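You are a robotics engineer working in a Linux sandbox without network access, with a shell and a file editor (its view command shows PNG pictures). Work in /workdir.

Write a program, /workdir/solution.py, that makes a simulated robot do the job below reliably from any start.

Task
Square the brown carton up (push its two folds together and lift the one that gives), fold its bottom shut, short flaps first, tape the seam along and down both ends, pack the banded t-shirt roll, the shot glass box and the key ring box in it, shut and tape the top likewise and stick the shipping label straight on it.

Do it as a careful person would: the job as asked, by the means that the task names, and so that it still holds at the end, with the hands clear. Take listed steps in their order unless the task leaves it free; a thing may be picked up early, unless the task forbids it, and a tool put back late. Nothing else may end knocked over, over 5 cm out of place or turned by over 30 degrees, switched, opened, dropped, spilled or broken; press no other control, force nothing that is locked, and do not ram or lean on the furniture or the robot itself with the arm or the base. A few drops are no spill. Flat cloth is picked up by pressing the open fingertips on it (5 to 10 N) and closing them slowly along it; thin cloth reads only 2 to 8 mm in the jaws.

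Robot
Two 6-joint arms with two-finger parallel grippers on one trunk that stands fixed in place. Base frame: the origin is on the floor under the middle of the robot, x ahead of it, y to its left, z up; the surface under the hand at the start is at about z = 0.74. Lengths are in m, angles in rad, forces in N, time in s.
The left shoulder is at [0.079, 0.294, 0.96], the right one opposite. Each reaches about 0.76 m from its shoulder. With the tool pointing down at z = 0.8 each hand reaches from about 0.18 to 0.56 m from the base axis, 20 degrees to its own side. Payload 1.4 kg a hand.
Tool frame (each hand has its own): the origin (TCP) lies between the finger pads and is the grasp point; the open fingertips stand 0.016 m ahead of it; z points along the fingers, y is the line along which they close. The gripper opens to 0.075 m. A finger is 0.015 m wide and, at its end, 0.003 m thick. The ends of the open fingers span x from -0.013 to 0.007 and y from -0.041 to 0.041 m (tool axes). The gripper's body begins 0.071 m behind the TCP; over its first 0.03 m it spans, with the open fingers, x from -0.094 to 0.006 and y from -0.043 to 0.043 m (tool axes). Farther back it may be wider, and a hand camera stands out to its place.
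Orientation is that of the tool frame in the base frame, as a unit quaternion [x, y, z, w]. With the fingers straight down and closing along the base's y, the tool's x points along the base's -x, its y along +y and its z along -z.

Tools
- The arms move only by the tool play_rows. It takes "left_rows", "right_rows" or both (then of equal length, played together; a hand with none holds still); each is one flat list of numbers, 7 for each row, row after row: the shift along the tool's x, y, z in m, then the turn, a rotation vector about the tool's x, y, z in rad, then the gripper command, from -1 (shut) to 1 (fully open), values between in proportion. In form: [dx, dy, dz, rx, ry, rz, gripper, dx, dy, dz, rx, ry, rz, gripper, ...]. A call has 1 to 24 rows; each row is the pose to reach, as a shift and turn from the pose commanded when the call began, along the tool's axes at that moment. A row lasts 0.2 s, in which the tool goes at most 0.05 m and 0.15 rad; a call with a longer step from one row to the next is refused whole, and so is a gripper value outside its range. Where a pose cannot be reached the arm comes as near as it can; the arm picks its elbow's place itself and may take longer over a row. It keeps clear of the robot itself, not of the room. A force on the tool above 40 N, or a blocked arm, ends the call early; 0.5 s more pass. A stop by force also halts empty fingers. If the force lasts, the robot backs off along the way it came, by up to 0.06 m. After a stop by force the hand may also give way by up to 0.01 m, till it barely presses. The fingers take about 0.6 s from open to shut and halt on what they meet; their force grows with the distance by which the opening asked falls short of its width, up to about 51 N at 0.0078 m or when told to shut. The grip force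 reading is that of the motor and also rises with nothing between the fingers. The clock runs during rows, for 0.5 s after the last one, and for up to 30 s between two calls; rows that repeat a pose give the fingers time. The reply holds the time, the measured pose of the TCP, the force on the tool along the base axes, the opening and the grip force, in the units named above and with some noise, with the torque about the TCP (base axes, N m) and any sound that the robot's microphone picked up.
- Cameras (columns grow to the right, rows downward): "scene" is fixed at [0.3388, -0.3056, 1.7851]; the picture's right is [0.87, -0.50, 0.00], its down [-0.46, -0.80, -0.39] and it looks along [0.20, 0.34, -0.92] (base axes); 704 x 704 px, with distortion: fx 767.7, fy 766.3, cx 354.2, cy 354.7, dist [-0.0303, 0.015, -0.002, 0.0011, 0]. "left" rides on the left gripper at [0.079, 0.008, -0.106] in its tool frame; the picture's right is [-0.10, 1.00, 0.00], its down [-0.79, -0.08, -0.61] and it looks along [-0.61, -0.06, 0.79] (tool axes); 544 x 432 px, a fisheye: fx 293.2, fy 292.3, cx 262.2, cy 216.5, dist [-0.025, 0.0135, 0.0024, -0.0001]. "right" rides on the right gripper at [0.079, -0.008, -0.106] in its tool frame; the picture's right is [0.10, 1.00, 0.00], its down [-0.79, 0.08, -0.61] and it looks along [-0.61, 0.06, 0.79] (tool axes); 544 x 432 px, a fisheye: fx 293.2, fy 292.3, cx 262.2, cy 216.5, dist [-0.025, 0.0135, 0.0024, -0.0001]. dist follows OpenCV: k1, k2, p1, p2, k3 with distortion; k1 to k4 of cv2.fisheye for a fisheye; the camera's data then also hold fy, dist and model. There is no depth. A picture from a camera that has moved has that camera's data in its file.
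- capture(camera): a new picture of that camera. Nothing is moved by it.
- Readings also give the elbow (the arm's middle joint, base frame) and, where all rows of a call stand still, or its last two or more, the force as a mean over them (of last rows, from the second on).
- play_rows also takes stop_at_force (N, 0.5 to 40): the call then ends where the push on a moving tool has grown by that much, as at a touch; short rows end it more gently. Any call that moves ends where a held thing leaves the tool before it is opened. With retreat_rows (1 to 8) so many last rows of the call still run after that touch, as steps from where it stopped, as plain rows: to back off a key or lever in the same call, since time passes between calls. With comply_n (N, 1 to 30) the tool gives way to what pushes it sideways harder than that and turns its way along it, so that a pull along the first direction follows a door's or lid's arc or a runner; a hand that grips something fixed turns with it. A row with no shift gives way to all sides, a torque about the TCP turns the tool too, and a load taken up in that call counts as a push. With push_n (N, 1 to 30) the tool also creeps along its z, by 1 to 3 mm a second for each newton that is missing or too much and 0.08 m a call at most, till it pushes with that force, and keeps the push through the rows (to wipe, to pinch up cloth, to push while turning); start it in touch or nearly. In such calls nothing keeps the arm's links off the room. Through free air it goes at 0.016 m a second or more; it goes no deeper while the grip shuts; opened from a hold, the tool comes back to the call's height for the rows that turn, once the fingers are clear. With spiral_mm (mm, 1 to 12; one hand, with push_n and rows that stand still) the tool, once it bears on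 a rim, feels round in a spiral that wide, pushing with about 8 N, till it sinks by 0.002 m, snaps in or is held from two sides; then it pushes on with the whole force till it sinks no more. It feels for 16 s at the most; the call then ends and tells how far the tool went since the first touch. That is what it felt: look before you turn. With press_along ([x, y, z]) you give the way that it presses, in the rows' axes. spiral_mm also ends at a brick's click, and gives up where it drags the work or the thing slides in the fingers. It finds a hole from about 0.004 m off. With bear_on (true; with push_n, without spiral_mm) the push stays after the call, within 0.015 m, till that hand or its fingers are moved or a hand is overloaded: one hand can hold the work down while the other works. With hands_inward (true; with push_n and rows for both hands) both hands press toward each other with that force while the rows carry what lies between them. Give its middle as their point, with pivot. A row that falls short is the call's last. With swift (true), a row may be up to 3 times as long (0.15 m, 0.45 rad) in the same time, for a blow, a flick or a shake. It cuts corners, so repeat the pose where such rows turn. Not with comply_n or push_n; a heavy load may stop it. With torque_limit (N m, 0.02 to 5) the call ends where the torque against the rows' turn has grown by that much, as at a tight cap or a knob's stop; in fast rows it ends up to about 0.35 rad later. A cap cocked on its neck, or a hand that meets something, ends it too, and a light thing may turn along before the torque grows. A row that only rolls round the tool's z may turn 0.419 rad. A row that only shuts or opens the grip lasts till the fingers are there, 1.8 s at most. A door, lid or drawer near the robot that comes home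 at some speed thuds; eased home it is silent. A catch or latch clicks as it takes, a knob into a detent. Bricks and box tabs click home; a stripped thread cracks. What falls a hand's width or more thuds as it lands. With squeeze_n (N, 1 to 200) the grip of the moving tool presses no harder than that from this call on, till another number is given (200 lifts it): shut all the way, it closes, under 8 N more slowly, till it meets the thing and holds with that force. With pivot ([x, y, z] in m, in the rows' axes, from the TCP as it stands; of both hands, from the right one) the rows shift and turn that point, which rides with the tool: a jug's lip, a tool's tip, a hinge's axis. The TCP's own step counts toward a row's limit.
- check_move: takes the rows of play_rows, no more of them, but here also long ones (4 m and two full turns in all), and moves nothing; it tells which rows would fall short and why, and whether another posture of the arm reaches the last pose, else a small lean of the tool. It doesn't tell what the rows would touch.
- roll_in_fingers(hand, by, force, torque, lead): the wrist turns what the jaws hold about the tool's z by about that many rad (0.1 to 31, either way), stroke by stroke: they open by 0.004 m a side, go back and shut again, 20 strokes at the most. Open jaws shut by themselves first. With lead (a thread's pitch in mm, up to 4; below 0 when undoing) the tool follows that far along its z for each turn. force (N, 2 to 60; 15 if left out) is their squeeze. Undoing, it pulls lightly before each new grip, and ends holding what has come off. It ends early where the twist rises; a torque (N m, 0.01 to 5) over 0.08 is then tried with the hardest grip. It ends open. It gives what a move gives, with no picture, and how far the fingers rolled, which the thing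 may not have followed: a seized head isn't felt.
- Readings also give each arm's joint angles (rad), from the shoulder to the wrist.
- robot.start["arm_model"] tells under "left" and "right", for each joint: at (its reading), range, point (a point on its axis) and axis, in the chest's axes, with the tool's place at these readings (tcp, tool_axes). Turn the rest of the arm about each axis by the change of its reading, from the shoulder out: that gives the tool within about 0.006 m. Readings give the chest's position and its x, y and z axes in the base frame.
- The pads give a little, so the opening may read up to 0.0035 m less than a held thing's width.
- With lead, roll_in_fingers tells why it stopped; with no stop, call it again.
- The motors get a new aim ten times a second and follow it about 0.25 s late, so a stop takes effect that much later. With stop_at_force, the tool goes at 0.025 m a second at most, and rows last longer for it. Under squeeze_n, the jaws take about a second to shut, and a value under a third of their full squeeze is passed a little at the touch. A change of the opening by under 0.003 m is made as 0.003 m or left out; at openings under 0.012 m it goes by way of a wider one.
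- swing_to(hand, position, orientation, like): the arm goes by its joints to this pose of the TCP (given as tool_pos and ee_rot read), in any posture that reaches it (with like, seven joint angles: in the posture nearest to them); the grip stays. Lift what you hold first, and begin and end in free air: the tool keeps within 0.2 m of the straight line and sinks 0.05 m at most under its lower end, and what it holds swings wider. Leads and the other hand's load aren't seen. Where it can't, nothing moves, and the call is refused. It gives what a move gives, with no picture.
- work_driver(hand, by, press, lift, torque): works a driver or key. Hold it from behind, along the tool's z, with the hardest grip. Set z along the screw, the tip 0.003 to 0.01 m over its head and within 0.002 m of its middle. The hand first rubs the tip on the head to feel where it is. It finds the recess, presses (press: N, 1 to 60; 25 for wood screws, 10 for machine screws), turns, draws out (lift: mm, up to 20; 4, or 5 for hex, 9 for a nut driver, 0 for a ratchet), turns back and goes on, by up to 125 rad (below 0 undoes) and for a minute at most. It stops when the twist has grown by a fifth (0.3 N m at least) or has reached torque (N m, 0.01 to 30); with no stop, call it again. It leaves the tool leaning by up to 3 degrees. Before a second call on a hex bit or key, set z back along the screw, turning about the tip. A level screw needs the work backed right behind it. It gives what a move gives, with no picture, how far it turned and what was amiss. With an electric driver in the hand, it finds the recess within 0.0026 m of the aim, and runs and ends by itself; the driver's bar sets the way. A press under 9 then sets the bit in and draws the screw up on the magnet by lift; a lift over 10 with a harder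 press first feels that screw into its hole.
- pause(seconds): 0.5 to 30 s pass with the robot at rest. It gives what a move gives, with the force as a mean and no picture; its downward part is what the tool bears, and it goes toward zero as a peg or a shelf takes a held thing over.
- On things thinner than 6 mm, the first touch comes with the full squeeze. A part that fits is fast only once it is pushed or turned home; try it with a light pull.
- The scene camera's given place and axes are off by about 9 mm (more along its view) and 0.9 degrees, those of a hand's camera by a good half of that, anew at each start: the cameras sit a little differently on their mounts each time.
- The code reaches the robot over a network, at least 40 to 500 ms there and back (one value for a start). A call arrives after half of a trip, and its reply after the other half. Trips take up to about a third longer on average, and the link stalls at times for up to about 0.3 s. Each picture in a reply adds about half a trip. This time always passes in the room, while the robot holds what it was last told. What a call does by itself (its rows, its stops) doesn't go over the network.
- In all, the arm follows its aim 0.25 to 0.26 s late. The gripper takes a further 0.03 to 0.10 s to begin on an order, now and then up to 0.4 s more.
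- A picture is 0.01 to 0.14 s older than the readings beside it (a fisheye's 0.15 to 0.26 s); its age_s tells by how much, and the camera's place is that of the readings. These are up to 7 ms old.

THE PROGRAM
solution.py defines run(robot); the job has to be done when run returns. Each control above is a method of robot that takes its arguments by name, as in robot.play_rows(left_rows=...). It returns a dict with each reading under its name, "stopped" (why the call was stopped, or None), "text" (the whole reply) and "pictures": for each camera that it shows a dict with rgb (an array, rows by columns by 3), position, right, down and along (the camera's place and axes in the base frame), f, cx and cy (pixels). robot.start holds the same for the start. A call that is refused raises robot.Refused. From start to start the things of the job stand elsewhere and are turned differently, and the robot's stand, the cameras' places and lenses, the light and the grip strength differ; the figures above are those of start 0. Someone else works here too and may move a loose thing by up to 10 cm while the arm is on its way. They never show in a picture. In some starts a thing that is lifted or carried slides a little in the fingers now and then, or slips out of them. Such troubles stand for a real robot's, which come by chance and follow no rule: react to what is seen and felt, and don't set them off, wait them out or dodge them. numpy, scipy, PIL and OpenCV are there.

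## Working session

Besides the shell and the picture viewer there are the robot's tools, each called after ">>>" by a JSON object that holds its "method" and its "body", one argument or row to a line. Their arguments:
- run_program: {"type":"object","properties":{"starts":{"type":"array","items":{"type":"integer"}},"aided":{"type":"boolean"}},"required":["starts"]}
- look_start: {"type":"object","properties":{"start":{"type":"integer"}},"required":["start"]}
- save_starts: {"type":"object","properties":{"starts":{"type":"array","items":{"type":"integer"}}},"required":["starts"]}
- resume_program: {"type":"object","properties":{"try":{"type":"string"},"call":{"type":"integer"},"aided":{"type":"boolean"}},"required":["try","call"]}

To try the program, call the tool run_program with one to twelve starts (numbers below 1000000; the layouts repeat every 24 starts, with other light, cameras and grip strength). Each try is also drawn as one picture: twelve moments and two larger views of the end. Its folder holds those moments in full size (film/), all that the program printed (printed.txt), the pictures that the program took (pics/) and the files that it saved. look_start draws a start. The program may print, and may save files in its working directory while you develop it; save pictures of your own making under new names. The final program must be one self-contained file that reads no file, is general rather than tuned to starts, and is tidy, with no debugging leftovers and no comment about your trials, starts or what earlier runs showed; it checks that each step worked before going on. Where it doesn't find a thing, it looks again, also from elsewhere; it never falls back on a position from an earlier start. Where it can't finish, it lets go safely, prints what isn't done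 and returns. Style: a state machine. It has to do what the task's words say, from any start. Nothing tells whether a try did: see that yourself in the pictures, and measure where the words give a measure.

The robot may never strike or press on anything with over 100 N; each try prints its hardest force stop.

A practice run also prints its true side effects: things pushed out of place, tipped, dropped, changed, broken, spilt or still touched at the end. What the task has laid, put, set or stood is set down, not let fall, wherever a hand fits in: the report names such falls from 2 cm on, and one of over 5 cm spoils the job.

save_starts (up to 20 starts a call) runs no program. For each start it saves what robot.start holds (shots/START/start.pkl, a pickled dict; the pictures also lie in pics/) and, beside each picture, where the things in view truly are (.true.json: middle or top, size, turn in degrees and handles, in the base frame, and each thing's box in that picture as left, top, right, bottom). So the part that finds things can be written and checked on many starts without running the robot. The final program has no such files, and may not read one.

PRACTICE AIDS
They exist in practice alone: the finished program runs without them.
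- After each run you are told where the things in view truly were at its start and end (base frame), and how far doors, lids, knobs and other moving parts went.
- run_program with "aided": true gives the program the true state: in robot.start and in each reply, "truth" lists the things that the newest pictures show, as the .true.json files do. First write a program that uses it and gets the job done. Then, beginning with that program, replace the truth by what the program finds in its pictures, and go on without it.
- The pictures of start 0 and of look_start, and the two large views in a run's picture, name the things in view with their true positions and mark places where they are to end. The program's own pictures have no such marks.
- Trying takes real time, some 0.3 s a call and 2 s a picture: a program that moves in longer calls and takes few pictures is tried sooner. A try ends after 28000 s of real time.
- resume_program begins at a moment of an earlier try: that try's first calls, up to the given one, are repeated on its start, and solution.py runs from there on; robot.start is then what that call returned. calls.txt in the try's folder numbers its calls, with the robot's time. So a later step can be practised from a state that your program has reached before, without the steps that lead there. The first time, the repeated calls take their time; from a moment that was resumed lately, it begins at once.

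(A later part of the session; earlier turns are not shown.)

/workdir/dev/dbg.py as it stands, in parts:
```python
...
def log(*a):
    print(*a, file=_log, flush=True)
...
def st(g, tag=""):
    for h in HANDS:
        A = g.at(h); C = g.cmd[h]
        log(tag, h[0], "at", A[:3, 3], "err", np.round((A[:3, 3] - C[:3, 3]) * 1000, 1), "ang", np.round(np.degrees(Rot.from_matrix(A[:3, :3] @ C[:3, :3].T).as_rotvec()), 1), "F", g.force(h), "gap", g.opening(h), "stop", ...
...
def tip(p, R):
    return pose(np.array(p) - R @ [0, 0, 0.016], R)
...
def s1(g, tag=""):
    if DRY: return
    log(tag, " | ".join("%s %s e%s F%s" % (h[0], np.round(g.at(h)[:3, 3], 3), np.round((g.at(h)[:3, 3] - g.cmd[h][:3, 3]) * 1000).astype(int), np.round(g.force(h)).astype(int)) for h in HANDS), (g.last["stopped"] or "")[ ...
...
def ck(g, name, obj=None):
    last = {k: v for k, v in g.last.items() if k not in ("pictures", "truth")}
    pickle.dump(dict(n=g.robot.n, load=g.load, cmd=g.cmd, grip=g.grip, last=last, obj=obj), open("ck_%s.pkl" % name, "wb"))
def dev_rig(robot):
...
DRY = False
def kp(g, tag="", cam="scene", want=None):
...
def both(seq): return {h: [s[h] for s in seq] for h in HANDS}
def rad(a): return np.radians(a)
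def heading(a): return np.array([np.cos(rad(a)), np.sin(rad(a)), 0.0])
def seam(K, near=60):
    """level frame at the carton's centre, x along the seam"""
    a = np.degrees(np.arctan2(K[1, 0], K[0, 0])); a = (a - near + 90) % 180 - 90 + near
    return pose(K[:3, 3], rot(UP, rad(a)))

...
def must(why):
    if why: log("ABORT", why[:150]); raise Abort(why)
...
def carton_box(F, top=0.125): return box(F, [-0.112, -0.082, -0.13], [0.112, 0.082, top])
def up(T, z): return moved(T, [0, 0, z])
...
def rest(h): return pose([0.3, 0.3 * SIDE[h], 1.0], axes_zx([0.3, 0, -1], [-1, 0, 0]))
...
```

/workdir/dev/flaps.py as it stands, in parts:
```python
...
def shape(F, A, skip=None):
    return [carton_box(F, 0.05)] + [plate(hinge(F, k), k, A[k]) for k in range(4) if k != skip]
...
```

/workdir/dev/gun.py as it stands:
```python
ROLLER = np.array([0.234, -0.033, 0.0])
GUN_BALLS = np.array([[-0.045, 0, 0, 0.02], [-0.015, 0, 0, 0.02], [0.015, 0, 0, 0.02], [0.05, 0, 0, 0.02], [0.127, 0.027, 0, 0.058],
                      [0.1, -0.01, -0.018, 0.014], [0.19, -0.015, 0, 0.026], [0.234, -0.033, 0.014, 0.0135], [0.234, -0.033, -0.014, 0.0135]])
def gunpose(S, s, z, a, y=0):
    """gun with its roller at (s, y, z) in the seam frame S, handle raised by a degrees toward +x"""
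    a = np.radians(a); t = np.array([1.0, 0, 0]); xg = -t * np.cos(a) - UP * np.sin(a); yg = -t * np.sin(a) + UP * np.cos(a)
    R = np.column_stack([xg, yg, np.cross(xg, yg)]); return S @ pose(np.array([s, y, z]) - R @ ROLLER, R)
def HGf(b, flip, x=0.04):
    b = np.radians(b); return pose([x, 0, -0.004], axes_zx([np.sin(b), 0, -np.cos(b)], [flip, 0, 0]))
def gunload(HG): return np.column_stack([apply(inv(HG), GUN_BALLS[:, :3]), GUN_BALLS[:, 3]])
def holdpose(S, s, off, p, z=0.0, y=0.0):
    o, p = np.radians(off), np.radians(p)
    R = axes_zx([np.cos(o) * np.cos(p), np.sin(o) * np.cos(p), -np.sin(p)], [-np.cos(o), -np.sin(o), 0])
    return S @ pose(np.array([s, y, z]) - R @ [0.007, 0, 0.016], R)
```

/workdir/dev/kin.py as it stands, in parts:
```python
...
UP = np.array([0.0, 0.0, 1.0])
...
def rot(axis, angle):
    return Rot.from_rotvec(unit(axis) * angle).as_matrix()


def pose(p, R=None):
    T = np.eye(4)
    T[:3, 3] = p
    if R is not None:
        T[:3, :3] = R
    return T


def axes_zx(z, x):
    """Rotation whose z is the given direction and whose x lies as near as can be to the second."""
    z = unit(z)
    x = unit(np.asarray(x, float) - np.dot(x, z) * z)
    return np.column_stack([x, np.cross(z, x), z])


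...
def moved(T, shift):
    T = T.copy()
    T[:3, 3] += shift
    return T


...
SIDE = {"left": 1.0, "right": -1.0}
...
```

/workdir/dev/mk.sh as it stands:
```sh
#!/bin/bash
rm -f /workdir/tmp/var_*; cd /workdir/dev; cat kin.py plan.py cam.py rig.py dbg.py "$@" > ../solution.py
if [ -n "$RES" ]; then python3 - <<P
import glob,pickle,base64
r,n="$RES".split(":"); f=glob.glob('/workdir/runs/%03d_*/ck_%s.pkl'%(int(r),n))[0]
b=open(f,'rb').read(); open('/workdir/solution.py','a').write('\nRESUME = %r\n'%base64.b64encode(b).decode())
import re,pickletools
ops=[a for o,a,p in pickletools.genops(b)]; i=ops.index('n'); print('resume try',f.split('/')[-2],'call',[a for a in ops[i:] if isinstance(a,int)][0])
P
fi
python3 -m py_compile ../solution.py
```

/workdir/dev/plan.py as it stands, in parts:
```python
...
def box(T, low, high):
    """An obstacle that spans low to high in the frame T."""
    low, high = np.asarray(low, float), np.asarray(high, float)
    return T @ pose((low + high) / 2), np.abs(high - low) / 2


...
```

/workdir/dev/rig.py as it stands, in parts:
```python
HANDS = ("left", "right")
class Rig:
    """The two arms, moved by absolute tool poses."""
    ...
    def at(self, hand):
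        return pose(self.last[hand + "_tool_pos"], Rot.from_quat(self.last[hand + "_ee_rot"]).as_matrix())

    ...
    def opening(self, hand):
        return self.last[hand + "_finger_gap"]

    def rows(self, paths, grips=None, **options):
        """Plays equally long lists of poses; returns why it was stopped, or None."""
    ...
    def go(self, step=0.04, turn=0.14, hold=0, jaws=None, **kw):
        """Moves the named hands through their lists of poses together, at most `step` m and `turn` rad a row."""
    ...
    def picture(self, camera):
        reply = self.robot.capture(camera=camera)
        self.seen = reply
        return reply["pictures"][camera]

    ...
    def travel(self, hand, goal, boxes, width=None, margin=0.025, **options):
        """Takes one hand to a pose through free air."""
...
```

```bash
cd /workdir; cat dev/e26.py | tail -15; cat dev/e9.py dev/e11.py dev/e14.py dev/e18.py; cat dev/cam.py dev/off.py dev/crop.py dev/show dev/last; ls runs | tail -5
```

```text
    for h in HANDS: must(g.travel(h, moved(Q(5)[h], F[:3, 1] * SIDE[h] * 0.01), shape(F, A), 0.0, 0.015))
    for a0, a1 in ((10, 60), (65, 90), (95, 110)):
        must(g.go(**both([Q(a) for a in range(a0, a1 + 1, 5)]))); s1(g, a1); K = kp(g)
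    g.go(**both([Q(a) for a in range(100, 19, -10)])); A[1] = A[3] = 50; return seam(kp(g, "off"), 25)
def run(robot):
    g = dev_rig(robot); F = seam(g.obj, 90); A = [0, 0, 0, 0]
    F = crease(g, "left", F, 0, A, 50, pose([0.36, 0.0, 0.866], rot(UP, rad(74))))
    F = crease(g, "left", F, 2, A, 50)
    ck(g, "creased", F); need(g, "left bottom flap", 18); need(g, "right bottom flap", 18)
    F = tuck(g, F, A); ck(g, "short", F); need(g, "left bottom flap", 80); need(g, "right bottom flap", 80)
    must(g.travel("left", rest("left"), shape(F, A), None, 0.015))
    F = crease(g, "right", F, 3, A, 50, pose([0.40, 0.0, 0.866], rot(UP, rad(25)))); ck(g, "turned", F)
    F = crease(g, "right", F, 1, A, 48); ck(g, "creased2", F)
    must(g.travel("right", rest("right"), shape(F, A), None, 0.015))
    F = long_push(g, F, A); ck(g, "long", F)
def flat_pose(g, tag=""):
    """frame on the table: origin under the front/right crease's middle, x toward the top end, y toward the left fold"""
    t = tr(g, tag)["inside"]; a = np.radians(t["yaw"] + 90); R = rot(UP, a)
    return pose(np.array([t["top"][0], t["top"][1], 0.74]) + R @ [0.044, -0.105, 0], R)
def finger(p, R, gap):
    y = np.sign(-R[2, 1]) * gap / 2
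    return pose(np.array(p) - R @ [0, y, 0.016], R)
def park(g, hand, t, spot, yaw):
    best = None
    for flip in (0, np.pi):
        for lean in (0, 0.3, -0.3, 0.6, -0.6):
            H = pose([0, 0, -0.002], rot(UP, flip) @ rot([0, 1, 0], lean) @ axes_zx([0, 0, -1], [-1, 0, 0]))
            A = pose([*t["centre"][:2], max(t["centre"][2], 0.763)], rot(UP, np.radians(t["yaw"]))) @ H
            for f2 in (0, np.pi):
                B = pose([*spot, A[2, 3] + 0.002], rot(UP, yaw + f2)) @ H
                r = min(0.4, *(solve(hand, moved(T, [0, 0, dz]))[1] for T in (A, B, blend(A, B, 0.5)) for dz in (0, 0.08))) - 0.2 * abs(lean) - 0.02 * gap(A, B)[1]
                if best is None or r > best[0]: best = (r, A, B)
    r, A, B = best; up = [0, 0, 0.08]
    g.go(**{hand: [moved(A, [0, 0, 0.14]), moved(A, up), A]}, jaws={hand: 0.075})
    g.go(jaws={hand: 0}, hold=5, squeeze_n=15); log("held", g.opening(hand))
    g.go(**{hand: [moved(A, up), moved(B, up), B]}); g.go(jaws={hand: 0.075}, hold=3, squeeze_n=200); g.go(**{hand: moved(B, [0, 0, 0.14])})
def prepare(g):
    T = truth(g.last)
    park(g, "right", T["key ring box"], [0.25, -0.42], 0); park(g, "right", T["shot glass box"], [0.25, -0.34], 0); park(g, "left", T["banded t-shirt roll"], [0.27, 0.385], 0)
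    C = flat_pose(g); D = pose([0.41, 0.01, 0.74])
    RL = axes_zx([0.1, -0.2, -1], [-1, 0, 0]); RR = axes_zx([0.1, 0.3, -1], [-1, 0, 0])
    def hands(C, h): return dict(left=C @ tip([0, 0.16, h], RL), right=C @ tip([0, -0.08, h], RR))
    g.go(**hands(C, 0.1), jaws={"left": 0, "right": 0}); g.go(**hands(C, 0.025)); g.go(**hands(C, 0.0), step=0.008); s1(g, "press")
    g.go(**hands(D, 0.0), step=0.01); s1(g, "drag")
    g.go(left=moved(g.at("left"), [0, 0, 0.004]), right=moved(g.at("right"), [0, 0, 0.004])); g.go(**hands(D, 0.08))
    C = flat_pose(g); log(C[:3, 3]); ck(g, "std", C)
    return C
def run(robot):
    g = dev_rig(robot)
    C = g.obj if RESUME else prepare(g)
    W = 0.05
    RL = axes_zx([0.42, 0, -1], [0, 1, 0]); RR = axes_zx([0.0, 1.4, -1], [-1, 0, 0])
    L = C @ tip([-0.125 - 0.015, 0.125, 0.0], RL); R = C @ finger([-0.01, -0.15 - 0.02, 0.002], RR, W)
    g.go(left=[moved(L, [0, 0, 0.06]), moved(L, [0, 0, 0.02])], right=[moved(R, [0, 0, 0.08]), moved(R, [0, 0, 0.02])], jaws={"right": W})
    g.go(left=moved(L, [0, 0, -0.010]), right=R, step=0.01); s1(g, "table")
    L[2, 3] = g.at("left")[2, 3] + 0.006
    g.go(left=moved(L, [0, 0, 0.004])); s1(g, "hover"); g.go(left=moved(L, [0.023, 0, 0]), step=0.005); s1(g, "slid")
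    g.go(left=moved(L, [0.023, 0, -0.03]), step=0.005); s1(g, "pin")
    C = flat_pose(g)
    def arc(a, r, z=0.0):
        a = np.radians(a)
        return C @ finger([-0.01, -r * np.cos(a) - 0.002 * np.sin(a), 0.001 + z + r * np.sin(a)], RR, W)
    g.go(right=arc(0, 0.138), step=0.005); s1(g, "under"); ck(g, "a", C)
    g.go(right=[arc(a, 0.138 - 0.0004 * a) for a in range(2, 21, 2)]); s1(g); tr(g, "20")
    g.go(right=[arc(a, 0.13) for a in range(22, 66, 3)]); s1(g); tr(g, "65")
    g.go(right=[arc(a, 0.13) for a in range(60, 19, -5)]); s1(g); C = flat_pose(g, "20"); ck(g, "b", C)
    RF = axes_zx([0, -0.55, -1], [0, -1, 0.])
    F = C @ tip([0, 0.21 + 0.025, 0.01], RF)
    g.go(left=[moved(g.at("left"), [-0.01, 0, 0.03]), moved(g.at("left"), [-0.04, 0.04, 0.08])]); log("fold", solve("left", F)[:2])
    C = flat_pose(g, "free")
    F = C @ tip([0, 0.21 + 0.025, 0.01], axes_zx([0, -0.5, -1], [-1, 0, 0.]))
    g.go(left=[moved(F, [-0.1, 0.03, 0.1]), moved(F, [0, 0.02, 0.06]), moved(F, [0, 0, -0.008])]); g.go(left=moved(F, [0, -0.022, -0.008]), step=0.01); s1(g, "stop"); ck(g, "c", C)
    g.go(right=[arc(a, 0.125) for a in range(25, 116, 5)]); s1(g); tr(g, "115"); ck(g, "d", C)
    g.go(left=[moved(F, [0, 0.04, 0.02]), moved(F, [-0.1, 0.12, 0.12])]); tr(g, "left off")
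    g.go(right=[arc(a, 0.125, -0.01) for a in range(120, 161, 5)]); s1(g); tr(g, "160")
    g.go(right=[arc(a, 0.13) for a in range(155, 59, -5)]); s1(g); tr(g, "back")
def finger(p, R, gap):
    y = np.sign(-R[2, 1]) * gap / 2
    return pose(np.array(p) - R @ [0, y, 0.016], R)
def clamp(F, p, out, gam=33):
    """both hands at the short walls of frame F (y to the left wall), pitch p"""
    p, gam = np.radians(p), np.radians(gam); d = np.array([np.cos(p), 0, -np.sin(p)]); r = {}
    for h in HANDS:
        n = np.array([0, -SIDE[h], 0]); R = axes_zx(n * np.cos(gam) + d * np.sin(gam), d)
        r[h] = F @ pose(-n * (0.1085 + out) - R @ [0.007, 0, 0.016], R)
    return r
def both(seq): return {h: [s[h] for s in seq] for h in HANDS}
def level(K):
    return pose(K[:3, 3], rot(UP, np.arctan2(K[1, 0], K[0, 0]) - np.pi / 2))
def run(robot):
    g = dev_rig(robot); C = g.obj
    W = 0.05; RR = axes_zx([0.0, 1.4, -1], [-1, 0, 0])
    def arc(a, r, z=0.0):
        a = np.radians(a)
        return C @ finger([0.0, -r * np.cos(a) - 0.002 * np.sin(a), 0.001 + z + r * np.sin(a)], RR, W)
    g.go(right=[arc(a, 0.128) for a in range(25, 144, 4)], hold=5); s1(g); tr(g, "135")
    g.go(right=[arc(a, 0.132) for a in range(135, 44, -5)]); tr(g, "   back")
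    g.go(left=[moved(g.at("left"), [-0.01, 0, 0.02]), moved(g.at("left"), [-0.04, 0.1, 0.1])]); K = kp(g, "free"); ck(g, "sq", K)
    F = level(K); p0 = 28
    pre = clamp(moved(F, [0, 0, 0.05]), p0, 0.08)
    g.go(left=moved(g.at("left"), [0.03, 0.1, 0.03]), jaws={"left": 0.075, "right": 0.075})
    g.go(**both([pre, clamp(F, p0, 0.03)])); g.go(**clamp(F, p0, -0.02), step=0.01); s1(g, "clamped"); kp(g)
    E = pose([0.35, 0.03, 0.865]); seq = []
    for t in np.linspace(0, 1, 9):
        M = blend(F, E, t); M[2, 3] = max(M[2, 3] + 0.012, 0.905 - 0.06 * max(0, 1 - 4 * t) ** 2 - 0.02 * max(0, 4 * t - 3) ** 2); seq.append(clamp(M, p0 + 90 * t, -0.02))
    g.go(**both(seq[:5]), turn=0.08); s1(g, "mid"); kp(g); g.go(**both(seq[5:]), turn=0.08); s1(g, "end"); kp(g)
    g.go(**clamp(moved(E, [0, 0, -0.005]), p0 + 90, -0.02), step=0.01); s1(g, "down"); kp(g)
    g.go(**clamp(E, p0 + 90, 0.03), step=0.012); K = kp(g, "stands"); ck(g, "up", K)
def clamp(F, p, out, gam=29):
    """both hands at the short walls of frame F (y to the left wall), pitch p"""
    p, gam = np.radians(p), np.radians(gam); d = np.array([np.cos(p), 0, -np.sin(p)]); r = {}
    for h in HANDS:
        n = np.array([0, -SIDE[h], 0]); R = axes_zx(n * np.cos(gam) + d * np.sin(gam), d)
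        r[h] = F @ pose(-n * (0.1085 + out) - R @ [-0.013, 0, 0.016], R)
    return r
def both(seq): return {h: [s[h] for s in seq] for h in HANDS}
def level(K):
    return pose(K[:3, 3], rot(UP, np.arctan2(K[1, 0], K[0, 0]) - np.pi / 2))
def flip(g, F, E, p0=32, P=-0.03, top=0.91):
    g.go(**clamp(F, p0, 0.025)); s1(g, "pre")
    g.go(**clamp(moved(F, [-0.008, 0, 0]), p0, P), step=0.01); s1(g, "clamped"); kp(g)
    seq = []
    for t in np.linspace(0, 1, 9):
        M = blend(F, E, t); M[2, 3] = max(M[2, 3] + 0.03, top - 0.05 * max(0, 1 - 4 * t) ** 2 - 0.02 * max(0, 4 * t - 3) ** 2); seq.append(clamp(M, p0 + 90 * t, P))
    g.go(**both(seq[:5]), turn=0.08); s1(g, "mid"); kp(g); g.go(**both(seq[5:]), turn=0.08); s1(g, "end"); kp(g)
    g.go(**clamp(moved(E, [0, 0, -0.003]), p0 + 90, P), step=0.01); s1(g, "down"); kp(g)
    g.go(**clamp(E, p0 + 90, 0.03), step=0.012); return kp(g, "stands")
def run(robot):
    g = dev_rig(robot); K = g.obj
    F = level(K); D = pose([0.48, 0.02, 0.818])
    g.go(left=moved(g.at("left"), [0.03, 0.1, 0.03]), jaws={"left": 0.075, "right": 0.075})
    g.go(**both([clamp(moved(F, [0, 0, 0.06]), 45, 0.05, 42), clamp(F, 35, 0.025, 40)])); s1(g, "pre")
    g.go(**clamp(F, 35, -0.015, 40), step=0.01); g.go(**clamp(D, 35, -0.015, 36), step=0.02); g.go(**clamp(D, 35, 0.025, 36), step=0.02)
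    K = kp(g, "centred"); ck(g, "mid", K)
    K = flip(g, level(K), pose([0.32, 0.02, 0.865])); ck(g, "up", K)
def level(K):
    return pose(K[:3, 3], rot(UP, np.arctan2(K[1, 0], K[0, 0]) - np.pi / 2))
def both(seq): return {h: [s[h] for s in seq] for h in HANDS}
GRIP = pose([-0.044, 0.0, 0], rot(UP, np.radians(-35)) @ axes_zx([1, 0, 0], [0, 1, 0]))
def hold(H, p): return H @ pose([0, 0, 0], rot([0, 1, 0], np.radians(p))) @ GRIP
def stand(g, K, E):
    H = level(K) @ pose([-0.051, 0, 0.0767])
    g.go(left=[hold(moved(H, [-0.07, 0.03, 0.05]), 40), hold(moved(H, [-0.06, 0, 0]), 17)], jaws={"left": 0.075}); s1(g, "pre")
    g.go(left=hold(H, 17), step=0.015)
    g.go(jaws={"left": 0}, hold=4); log(g.opening("left")); kp(g, "shut")
    T = E @ pose([0.0767, 0, 0.051])
    g.go(left=hold(moved(H, [0, 0, 0.07]), 20)); kp(g, "lift")
    g.go(left=[hold(moved(blend(H, T, 0.6), [-0.03, 0, 0.09]), 60), hold(moved(T, [0, 0, 0.035]), 96)], turn=0.09); s1(g, "hang"); kp(g)
    g.go(left=hold(moved(T, [0, 0, 0.002]), 96), step=0.012); s1(g, "down"); kp(g)
    g.go(jaws={"left": 0.04}, hold=3); g.go(left=moved(g.cmd["left"], [-0.0, 0.03, 0.065])); return kp(g, "stands")
def push(F, half, hz, a, r, lean=25):
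    """fingertips on both flaps of a pair (hinges at y=+-half) folded by a degrees"""
    a = np.radians(a); o = {}
    for h in HANDS:
        s = SIDE[h]; R = axes_zx([0, -s * np.sin(np.radians(lean)), -np.cos(np.radians(lean))], [0, s, 0])
        o[h] = F @ tip([0, s * (half - r * np.sin(a) + 0.01 * np.cos(a)), hz + r * np.cos(a) + 0.004 * np.sin(a)], R)
    return o
def run(robot):
    g = dev_rig(robot); K = kp(g)
    g.go(**{h: [moved(g.cmd[h], [-0.02, 0, 0]), moved(g.cmd[h], [-0.02, SIDE[h] * 0.08, 0.05])] for h in HANDS})
    g.go(right=pose([0.3, -0.3, 0.95], axes_zx([0, 0, -1], [-1, 0, 0])), left=hold(pose([0.35, 0.2, 0.97]), 50)); K = kp(g)
    K = stand(g, K, pose([0.35, 0.03, 0.865])); ck(g, "up", K)
    F = level(K); P = lambda a, r=0.055: push(F, 0.107, 0.047, a, r, 35)
    pre = {h: moved(T, [0, SIDE[h] * 0.02, 0.06]) for h, T in P(-10).items()}
    g.go(**both([pre, P(-25)]), jaws={"left": 0, "right": 0}); s1(g, "pre")
    for a0, a1 in ((-20, 45), (50, 90), (95, 135)):
        g.go(**both([P(a) for a in range(a0, a1 + 1, 5)])); s1(g, a1); kp(g)
    g.go(**both([P(a) for a in range(130, 39, -10)])); kp(g, "off"); ck(g, "short", K)
import cv2


class Cam:
    """A picture with its camera's place and lens."""

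    def __init__(self, pic):
        self.rgb = np.ascontiguousarray(pic["rgb"]).astype(np.uint8) if "rgb" in pic else None
        U, _, Vt = np.linalg.svd(np.column_stack([pic["right"], pic["down"], pic["along"]]).astype(float))
        self.T = pose(pic["position"], U @ Vt)
        self.f = np.array([pic["f"], pic.get("fy", pic["f"])], float)
        self.c = np.array([pic["cx"], pic["cy"]], float)
        self.k = np.array(list(pic.get("dist", [])) + [0.0] * 5, float)[:5]
        self.fisheye = pic.get("model") == "fisheye"

    def project(self, pts):
        p = (np.asarray(pts, float) - self.T[:3, 3]) @ self.T[:3, :3]
        k = self.k
        if self.fisheye:
            r = np.maximum(np.hypot(p[..., 0], p[..., 1]), 1e-9)
            t = np.arctan2(r, p[..., 2])
            t2 = t * t
            d = p[..., :2] * (t * (1 + t2 * (k[0] + t2 * (k[1] + t2 * (k[2] + t2 * k[3])))) / r)[..., None]
        else:
            depth = np.maximum(p[..., 2], 1e-3)
            x, y = np.clip(p[..., 0] / depth, -1.5, 1.5), np.clip(p[..., 1] / depth, -1.5, 1.5)
            r2 = x * x + y * y
            radial = 1 + r2 * (k[0] + r2 * (k[1] + r2 * k[4]))
            d = np.stack([x * radial + 2 * k[2] * x * y + k[3] * (r2 + 2 * x * x),
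                          y * radial + k[2] * (r2 + 2 * y * y) + 2 * k[3] * x * y], -1)
        return d * self.f + self.c

    def rays(self, px):
        px = np.asarray(px, float)
        K = np.array([[self.f[0], 0, self.c[0]], [0, self.f[1], self.c[1]], [0, 0, 1]])
        flat = px.reshape(-1, 1, 2)
        n = cv2.fisheye.undistortPoints(flat, K, self.k[:4]) if self.fisheye else cv2.undistortPoints(flat, K, self.k)
        d = np.column_stack([n.reshape(-1, 2), np.ones(len(flat))]) @ self.T[:3, :3].T
        return (d / np.linalg.norm(d, axis=1, keepdims=True)).reshape(px.shape[:-1] + (3,))

    def on_level(self, px, z):
        d = self.rays(px)
        return self.T[:3, 3] + d * ((z - self.T[2, 3]) / d[..., 2])[..., None]

    def sample(self, pts, image=None):
        uv = self.project(pts).astype(np.float32)
        return cv2.remap(self.rgb if image is None else image, uv[..., 0], uv[..., 1], cv2.INTER_LINEAR)
import sys,json,pickle,os
for _f in ('kin','plan','cam'): exec(open(f'/workdir/dev/{_f}.py').read())
np.set_printoptions(precision=4, suppress=True, linewidth=200)
def loadcam(p):
    p=p.replace('.png',''); d=json.load(open(p+'.json')); d['rgb']=cv2.imread(p+'.png')[...,::-1]; return Cam(d)
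def save(n,im,g=1): cv2.imwrite(f'/workdir/tmp/{n}.png',(255*(im[...,::-1]/255.)**g).astype(np.uint8))
def ortho(c,x0,x1,y0,y1,z,res):
    X,Y=np.meshgrid(np.arange(x1,x0,-res),np.arange(y1,y0,-res),indexing='ij')
    return c.sample(np.stack([X,Y,np.full_like(X,z)],-1))
#!/usr/bin/env python3
# crop.py x y z halfsize_m cols px files... : crops round a world point -> tmp/a.png
import sys
exec(open('/workdir/dev/off.py').read())
a=sys.argv[1:]; P=np.array(a[:3],float); hs=float(a[3]); cols=int(a[4]); px=int(a[5]); ims=[]
for f in a[6:]:
    c=loadcam(f)
    if c.fisheye: im=cv2.resize(c.rgb[::-1,::-1],(px,int(px*432/544)),interpolation=cv2.INTER_AREA); im=cv2.copyMakeBorder(im,0,px-im.shape[0],0,0,0)
    else:
        u=c.project(P); w=hs*c.f[0]/np.linalg.norm(P-c.T[:3,3]); s=px/(2*w)
        im=cv2.warpAffine(c.rgb,np.array([[s,0,-s*(u[0]-w)],[0,s,-s*(u[1]-w)]]),(px,px),flags=cv2.INTER_CUBIC)
    im=np.ascontiguousarray(im); cv2.putText(im,os.path.basename(f)[:-4],(5,14),0,0.45,(0,255,0),1); ims.append(im)
while len(ims)%cols: ims.append(np.zeros_like(ims[0]))
save('a',np.vstack([np.hstack(ims[k:k+cols]) for k in range(0,len(ims),cols)]),float(os.environ.get('GAMMA',0.75)))
#!/bin/bash
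R=$(/workdir/dev/last $1); echo $R; cut -c1-300 $R/log.txt | sed 's/[a-z]*[BT]=-\?0 //g'; tail -5 $R/printed.txt; tail -1 $R/calls.txt
#!/bin/bash
ls -d /workdir/runs/*/ | sort -V | tail -n ${1:-1} | head -1
041_start14
042_start14
043_start14
044_start14
045_start14
```

View /workdir/start0/pics/000_scene.png

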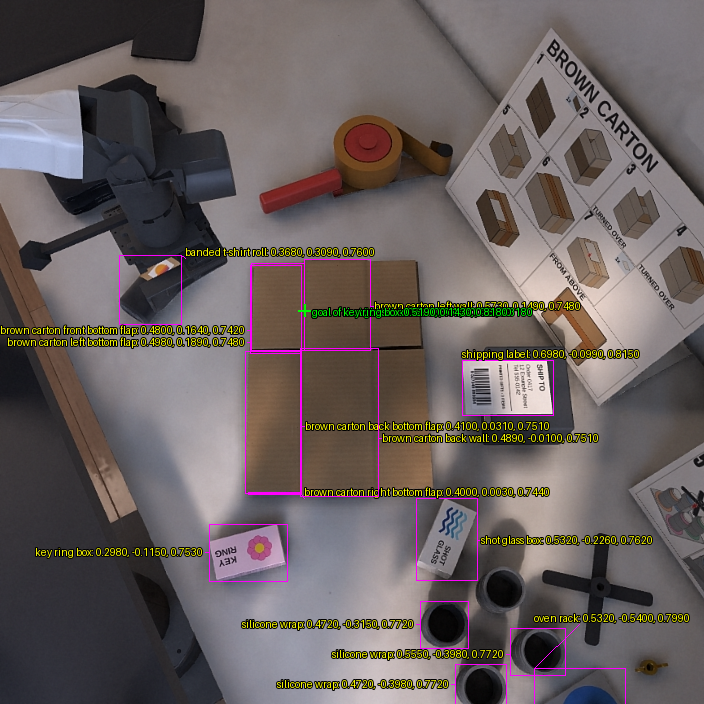

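```bash
cd /workdir; cat >> dev/dbg.py <<'E'
_rows2 = Rig.rows
def _rows_trace(self, paths, grips=None, **o):
    out = _rows2(self, paths, grips, **o)
    if not DRY and not out:
        with open("trace.jsonl", "a") as f:
            for h in paths:
                f.write(json.dumps(dict(h=h, n=self.robot.n, cmd=self.cmd[h].tolist(), at=self.at(h).tolist(), q=list(self.last[h + "_joint angles"]), F=list(self.last[h + "_force"]), M=list(self.last[h + "_ft_torque"]))) + "\n")
    return out
Rig.rows = _rows_trace
E
cat > dev/e28.py <<'E'
def gb(G): return [box(G, [-0.06, -0.012, -0.03], [0.06, 0.012, 0.02]), box(G, [0.07, -0.045, -0.03], [0.25, 0.08, 0.03])]
ROLL = [box(pose([0.27, 0.389, 0.76]), [-0.075, -0.03, -0.02], [0.075, 0.03, 0.02])]
G2 = pose([0.42, 0.25, 0.769], rot(UP, rad(70))); HB = HGf(0, 1, 0.04)
def shut_long(g, F, A, s0=0.045, off=50, p=52):
    def spot(h, a, s, r=0.058):
        e = SIDE[h]; a = rad(a)
        return np.array([s, e * (0.0767 - r * np.sin(a) + 0.01 * np.cos(a)), 0.051 + r * np.cos(a) + 0.004 * np.sin(a)])
    RL = axes_zx([0.4, -0.9, -1], [0, 1, 0]); across = heading(off + 90)
    def Q(a, w=0.0):
        pr = spot("right", a, s0 + 0.025) + across * w / 2
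        return dict(left=F @ tip(spot("left", a, -0.03), RL), right=holdpose(F, pr[0], off, p, pr[2], pr[1]))
    for h in HANDS: must(g.travel(h, moved(Q(A[1] - 15)[h], F[:3, 1] * SIDE[h] * 0.01), shape(F, A), 0.0, 0.015))
    for a0, a1 in ((40, 70), (75, 95), (100, 115)):
        must(g.go(**both([Q(a) for a in range(a0, a1 + 1, 5)]))); s1(g, a1); K = kp(g)
    ws = np.linspace(0, 0.065, 8)[1:]
    g.rows({"right": [Q(115, w)["right"] for w in ws]}, {"right": ws / 0.0375 - 1}); s1(g, "spread"); kp(g); g.picture("right"); g.picture("left")
    g.go(right=up(Q(115, 0.065)["right"], -0.012)); g.go(left=[Q(a)["left"] for a in range(100, 39, -10)]); s1(g, "left off")
    return seam(kp(g, "held"), 25)
def run(robot):
    g = dev_rig(robot); F = g.obj; A = [95, 45, 95, 45]; B = shape(F, A)
    G = pose([0.637, 0.318, 0.769], rot(UP, rad(6)))
    HA = HGf(40, -1, 0.03)
    must(g.travel("left", G @ HA @ pose([0, 0, -0.06]), B + gb(G) + ROLL, 0.06)); must(g.go(left=G @ HA, step=0.02)); s1(g, "at gun"); g.picture("left"); g.go(jaws={"left": 0}, hold=5); log(g.opening("left"))
    must(g.go(left=up(G @ HA, 0.06), step=0.02)); st(g, "up"); kp(g)
    must(g.go(left=[up(G2 @ HA, 0.06), up(G2 @ HA, 0.005)], step=0.02, turn=0.08)); st(g, "gun down"); g.go(jaws={"left": 0.06}, hold=3); g.go(left=up(G2 @ HA, 0.07))
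    must(g.travel("left", rest("left"), B + gb(G2) + ROLL)); kp(g); ck(g, "gun", F)
    F = shut_long(g, F, A); S = up(F, 0.053); ck(g, "held", F)
    must(g.travel("left", up(G2 @ HB, 0.06), [carton_box(F, 0.06)] + gb(G2) + ROLL, 0.06)); kp(g)
    must(g.go(left=G2 @ HB, step=0.02)); g.go(jaws={"left": 0}, hold=5); log(g.opening("left")); s1(g, "held"); g.picture("left")
    g.load["left"] = gunload(HB); must(g.go(left=up(G2 @ HB, 0.08), step=0.02)); st(g, "lifted"); g.picture("left"); kp(g)
    must(g.travel("left", gunpose(S, -0.16, -0.04, 90) @ HB, [carton_box(F, 0.055)] + ROLL, None, 0.02)); st(g, "pre"); g.picture("left"); g.picture("right"); kp(g); ck(g, "pre", F)
E
RES=44:long dev/mk.sh gun.py flaps.py e28.py; dev/dry
```

```text
resume try 044_start14 call 136
0.0
up l at [0.6668 0.3211 0.825 ] err [0. 0. 0.] ang [ 0. -0.  0.] F [0 0 0] gap 0.0 stop 
up r at [ 0.4304 -0.0725  0.9844] err [0. 0. 0.] ang [-0.  0.  0.] F [0 0 0] gap 0.0 stop 
gun down l at [0.4303 0.2782 0.77  ] err [0. 0. 0.] ang [-0.  0.  0.] F [0 0 0] gap 0.0 stop 
gun down r at [ 0.4304 -0.0725  0.9844] err [0. 0. 0.] ang [-0.  0.  0.] F [0 0 0] gap 0.0 stop 
!!ARMS 0.005
0.0
lifted l at [0.4337 0.2876 0.845 ] err [0. 0. 0.] ang [-0.  0.  0.] F [0 0 0] gap 0.0 stop 
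lifted r at [0.448  0.0097 0.9013] err [0. 0. 0.] ang [-0. -0. -0.] F [0 0 0] gap 0.065 stop 
pre l at [ 0.2349 -0.0901  1.0733] err [0. 0. 0.] ang [ 0. -0. -0.] F [0 0 0] gap 0.0 stop 
pre r at [0.448  0.0097 0.9013] err [0. 0. 0.] ang [-0. -0. -0.] F [0 0 0] gap 0.065 stop 
```

>>> {"method": "resume_program", "body": {
  "try": "044_start14",
  "call": 136,
  "aided": true
}}

```text
start 14: the program ran to its end; ended at 341 s after 39 calls; force stops 0; side effects: carton back bottom is still touched; tape gun is still touched; picture: runs/046_start14/film.png
truly, at the start (base frame, m): banded t-shirt roll middle [0.453, 0.375, 0.76], turned 15.0 degrees; brown carton inside top [0.418, 0.173, 0.818], turned -88.0 degrees; shot glass box middle [0.525, -0.192, 0.762], turned -73.0 degrees; key ring box middle [0.381, -0.274, 0.753], turned 40.0 degrees; shipping label middle [0.641, -0.197, 0.815], turned -86.0 degrees; brown carton left bottom flap middle [0.377, 0.202, 0.748], turned to 0.0 degrees (shut 90.0, open 0.0); brown carton front bottom flap middle [0.374, 0.172, 0.742], turned to 0.0 degrees (shut 90.0, open 0.0); brown carton left wall middle [0.462, 0.205, 0.748], turned to 2.0 degrees (shut 90.0, open 0.0); silicone wrap middle [0.472, -0.398, 0.772], turned -90.0 degrees; silicone wrap middle [0.472, -0.315, 0.772], turned -90.0 degrees; brown carton back bottom flap middle [0.38, 0.022, 0.751], turned to 0.0 degrees (shut 90.0, open 0.0); brown carton left top flap middle [0.547, 0.208, 0.748], turned to 0.0 degrees (shut 90.0, open 0.0); brown carton front top flap middle [0.552, 0.178, 0.742], turned to 0.0 degrees (shut 90.0, open 0.0); brown carton right bottom flap middle [0.385, -0.008, 0.744], turned to -0.0 degrees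 (shut 90.0, open 0.0); brown carton back wall middle [0.468, 0.025, 0.751], turned to 178.0 degrees (shut 90.0, open 0.0); silicone wrap middle [0.555, -0.398, 0.772], turned -90.0 degrees
truly, at the end (base frame, m): brown carton middle [0.356, 0.067, 0.866], turned -144.0 degrees; banded t-shirt roll middle [0.27, 0.389, 0.76], turned 0.0 degrees; brown carton inside top [0.401, 0.005, 0.911], turned -144.0 degrees; shot glass box middle [0.253, -0.342, 0.762], turned -179.0 degrees; key ring box middle [0.248, -0.418, 0.753], turned 1.0 degrees; shipping label middle [0.641, -0.197, 0.815], turned -86.0 degrees; brown carton left bottom flap middle [0.453, 0.045, 0.91], turned to 94.8 degrees (shut 90.0, open 0.0); brown carton back bottom flap middle [0.418, -0.03, 0.917], turned to 90.4 degrees (shut 90.0, open 0.0); red tape gun middle [0.214, -0.121, 0.99], turned 67.0 degrees; brown carton front bottom flap middle [0.372, 0.044, 0.942], turned to 48.4 degrees (shut 90.0, open 0.0); brown carton back wall middle [0.441, -0.061, 0.866], turned to 92.6 degrees (shut 90.0, open 0.0); brown carton right bottom flap middle [0.344, -0.039, 0.91], turned to 95.2 degrees (shut 90.0, open 0.0); brown carton back top flap middle [0.442, -0.062, 0.778], turned to -2.1 degrees (shut 90.0, open 0.0); brown carton right wall middle [0.312, -0.06, 0.866], turned to 87.4 degrees (shut 90.0, open 0.0); brown carton right top flap middle [0.312, -0.06, 0.781], turned to -0.0 degrees (shut 90.0, open 0.0); label feeder middle [0.667, -0.195, 0.777], turned -86.0 degrees
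truly, parts that move: brown carton left bottom flap turns from 90 (shut) to 0 (open) degrees: 0 at the start, 0 to 94.8 on the way, 94.8 at the end; brown carton front bottom flap turns from 90 (shut) to 0 (open) degrees: 0 at the start, 0 to 83.7 on the way, 48.4 at the end; brown carton left wall turns from 90 (shut) to 0 (open) degrees: 2 at the start, 2 to 87.4 on the way, 87.4 at the end; brown carton back bottom flap turns from 90 (shut) to 0 (open) degrees: 0 at the start, 0 to 90.5 on the way, 90.4 at the end; brown carton left top flap turns from 90 (shut) to 0 (open) degrees: 0 at the start, 0 to 0 on the way, 0 at the end; brown carton front top flap turns from 90 (shut) to 0 (open) degrees: 0 at the start, -0.4 to 5.7 on the way, 5.7 at the end; brown carton right bottom flap turns from 90 (shut) to 0 (open) degrees: -0 at the start, -0 to 95.2 on the way, 95.2 at the end; brown carton back wall turns from 90 (shut) to 0 (open) degrees: 178 at the start, 92.3 to 178 on the way, 92.6 at the end
```

```bash
cd /workdir; dev/show; ls $(dev/last)pics | grep png
```

```text
/workdir/runs/046_start14/
at gun l [0.664 0.321 0.768] e[-2  0  3] F[-10  -1   2] | r [ 0.429 -0.072  0.986] e[-1  1  2] F[-3  0 -2] 
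0.0218
up l at [0.6458 0.3208 0.7924] err [-21.   -0.3 -32.6] ang [-0.4  5.6  0.2] F [-6.5 -0.9 -4.1] gap 0.0218 stop 
up r at [ 0.4296 -0.0719  0.986 ] err [-0.8  0.6  1.6] ang [-0.3 -0.2 -0.2] F [-1.9 -0.5 -0.8] gap 0.0 stop 
 #142 t=281 backB=47 backT=2 backwall=93 frontB=42 leftB=95 leftwall=87 rightB=95 rightwall=87 | c [ 0.408 -0.006  0.866] x [ 0.91  0.42 -0.  ] z [-0. -0. -1.]
gun down l at [0.4335 0.2813 0.7788] err [3.2 3.1 8.8] ang [ 1.3 -0.9  0.1] F [-3.2  0.1  3.6] gap 0.0218 stop 
gun down r at [ 0.4297 -0.072   0.9861] err [-0.7  0.5  1.7] ang [-0.3 -0.2 -0.2] F [-2.  -0.4  0.1] gap 0.0 stop 
 #147 t=292 backB=47 backT=2 backwall=93 frontB=42 leftB=95 leftwall=87 rightB=95 rightwall=87 | c [ 0.408 -0.006  0.866] x [ 0.91  0.42 -0.  ] z [-0. -0. -1.]
70 l [0.363 0.013 0.957] e[1 1 5] F[-2  2  1] | r [ 0.487 -0.007  0.962] e[ 5 -3  4] F[4 2 4] 
 #151 t=300 backB=61 backT=2 backwall=93 frontB=54 leftB=95 rightB=95 rightwall=87 | c [ 0.411 -0.008  0.866] x [ 0.89  0.45 -0.  ] z [-0.   -0.01 -1.  ]
95 l [0.37  0.003 0.942] e[ 5 -2 14] F[0 0 4] | r [0.486 0.    0.946] e[ 8 -3 13] F[8 4 7] 
 #153 t=302 backB=80 backT=2 backwall=93 frontB=70 rightB=95 rightwall=87 | c [ 0.416 -0.01   0.866] x [ 0.88  0.47 -0.  ] z [-0. -0. -1.]
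115 l [ 0.375 -0.     0.929] e[10 -8 22] F[ 0 -2  5] | r [0.489 0.002 0.935] e[ 9  1 22] F[3 0 7] 
 #155 t=304 backB=90 backT=2 backwall=92 frontB=82 leftB=95 rightB=95 rightwall=88 | c [ 0.418 -0.01   0.866] x [ 0.87  0.49 -0.  ] z [-0.   -0.01 -1.  ]
spread l [ 0.375 -0.     0.93 ] e[11 -8 22] F[-1  0  4] | r [0.471 0.013 0.938] e[23  3 25] F[-3 -4  4] 
 #157 t=308 backB=90 backT=-2 backwall=93 frontB=84 leftB=95 rightB=95 rightwall=87 | c [0.4   0.    0.866] x [ 0.82  0.57 -0.  ] z [-0.   -0.01 -1.  ]
left off l [0.354 0.031 0.975] e[ 1 -1 -1] F[1 0 0] | r [0.473 0.016 0.938] e[25  7 36] F[5 0 7] 
held #162 t=313 backB=90 backT=-2 backwall=93 frontB=48 frontT=6 leftB=95 rightB=95 rightwall=87 | c [0.399 0.002 0.866] x [ 0.82  0.57 -0.  ] z [ 0. -0. -1.]
 #164 t=319 backB=90 backT=-2 backwall=93 frontB=48 frontT=6 leftB=95 rightB=95 rightwall=87 | c [0.399 0.002 0.866] x [ 0.82  0.57 -0.  ] z [ 0. -0. -1.]
0.022
held l [0.434 0.288 0.768] e[0 1 3] F[ 0 -1  3] | r [0.473 0.017 0.938] e[25  7 36] F[3 0 8] 
lifted l at [0.4236 0.2856 0.8325] err [-10.1  -2.  -12.5] ang [-1.5  2.4  0.2] F [-1.7 -0.3 -5.2] gap 0.0218 stop 
lifted r at [0.4727 0.0168 0.9377] err [24.7  7.1 36.4] ang [ 4.3 -6.8 -1. ] F [ 2.8 -0.5  7. ] gap 0.0646 stop 
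 #170 t=325 backB=90 backT=-2 backwall=93 frontB=48 leftB=95 leftwall=87 rightB=95 rightwall=87 | c [0.398 0.003 0.866] x [ 0.82  0.58 -0.  ] z [-0. -0. -1.]
!!CUT left 0.011
!!REACH left -2.17 [-2.8826 -0.7277  2.2062  3.7098  2.0482 -3.1136] [0.1696 0.1908 1.3017]
pre l at [ 0.2402 -0.1095  1.0344] err [ -2.7   2.7 -38.9] ang [ 7.7  2.2 -0.2] F [ 0.8 -1.2 -0.5] gap 0.0218 stop 
pre r at [0.4726 0.0172 0.9376] err [24.6  7.5 36.3] ang [ 4.4 -6.8 -0.9] F [ 3.4 -1.5  7.4] gap 0.0646 stop 
 #175 t=339 backB=90 backT=-2 backwall=93 frontB=48 leftB=95 rightB=95 rightwall=87 | c [0.399 0.002 0.866] x [ 0.82  0.57 -0.  ] z [-0.   -0.01 -1.  ]
175 340.5 s capture
177_scene.png
180_left.png
183_scene.png
188_scene.png
192_scene.png
194_scene.png
196_scene.png
198_scene.png
199_right.png
200_left.png
203_scene.png
205_scene.png
208_left.png
210_left.png
211_scene.png
214_left.png
215_right.png
216_scene.png
```

```bash
cd /workdir; R=$(dev/last)pics; dev/crop.py 0.42 0.05 0.9 0.3 3 440 $R/183_scene.png $R/188_scene.png $R/196_scene.png $R/198_scene.png $R/199_right.png $R/200_left.png $R/211_scene.png $R/215_right.png $R/216_scene.png; grep -l "tape gun" $R/*.true.json
```

```text
grep: /workdir/runs/046_start14/pics/*.true.json: No such file or directory
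```

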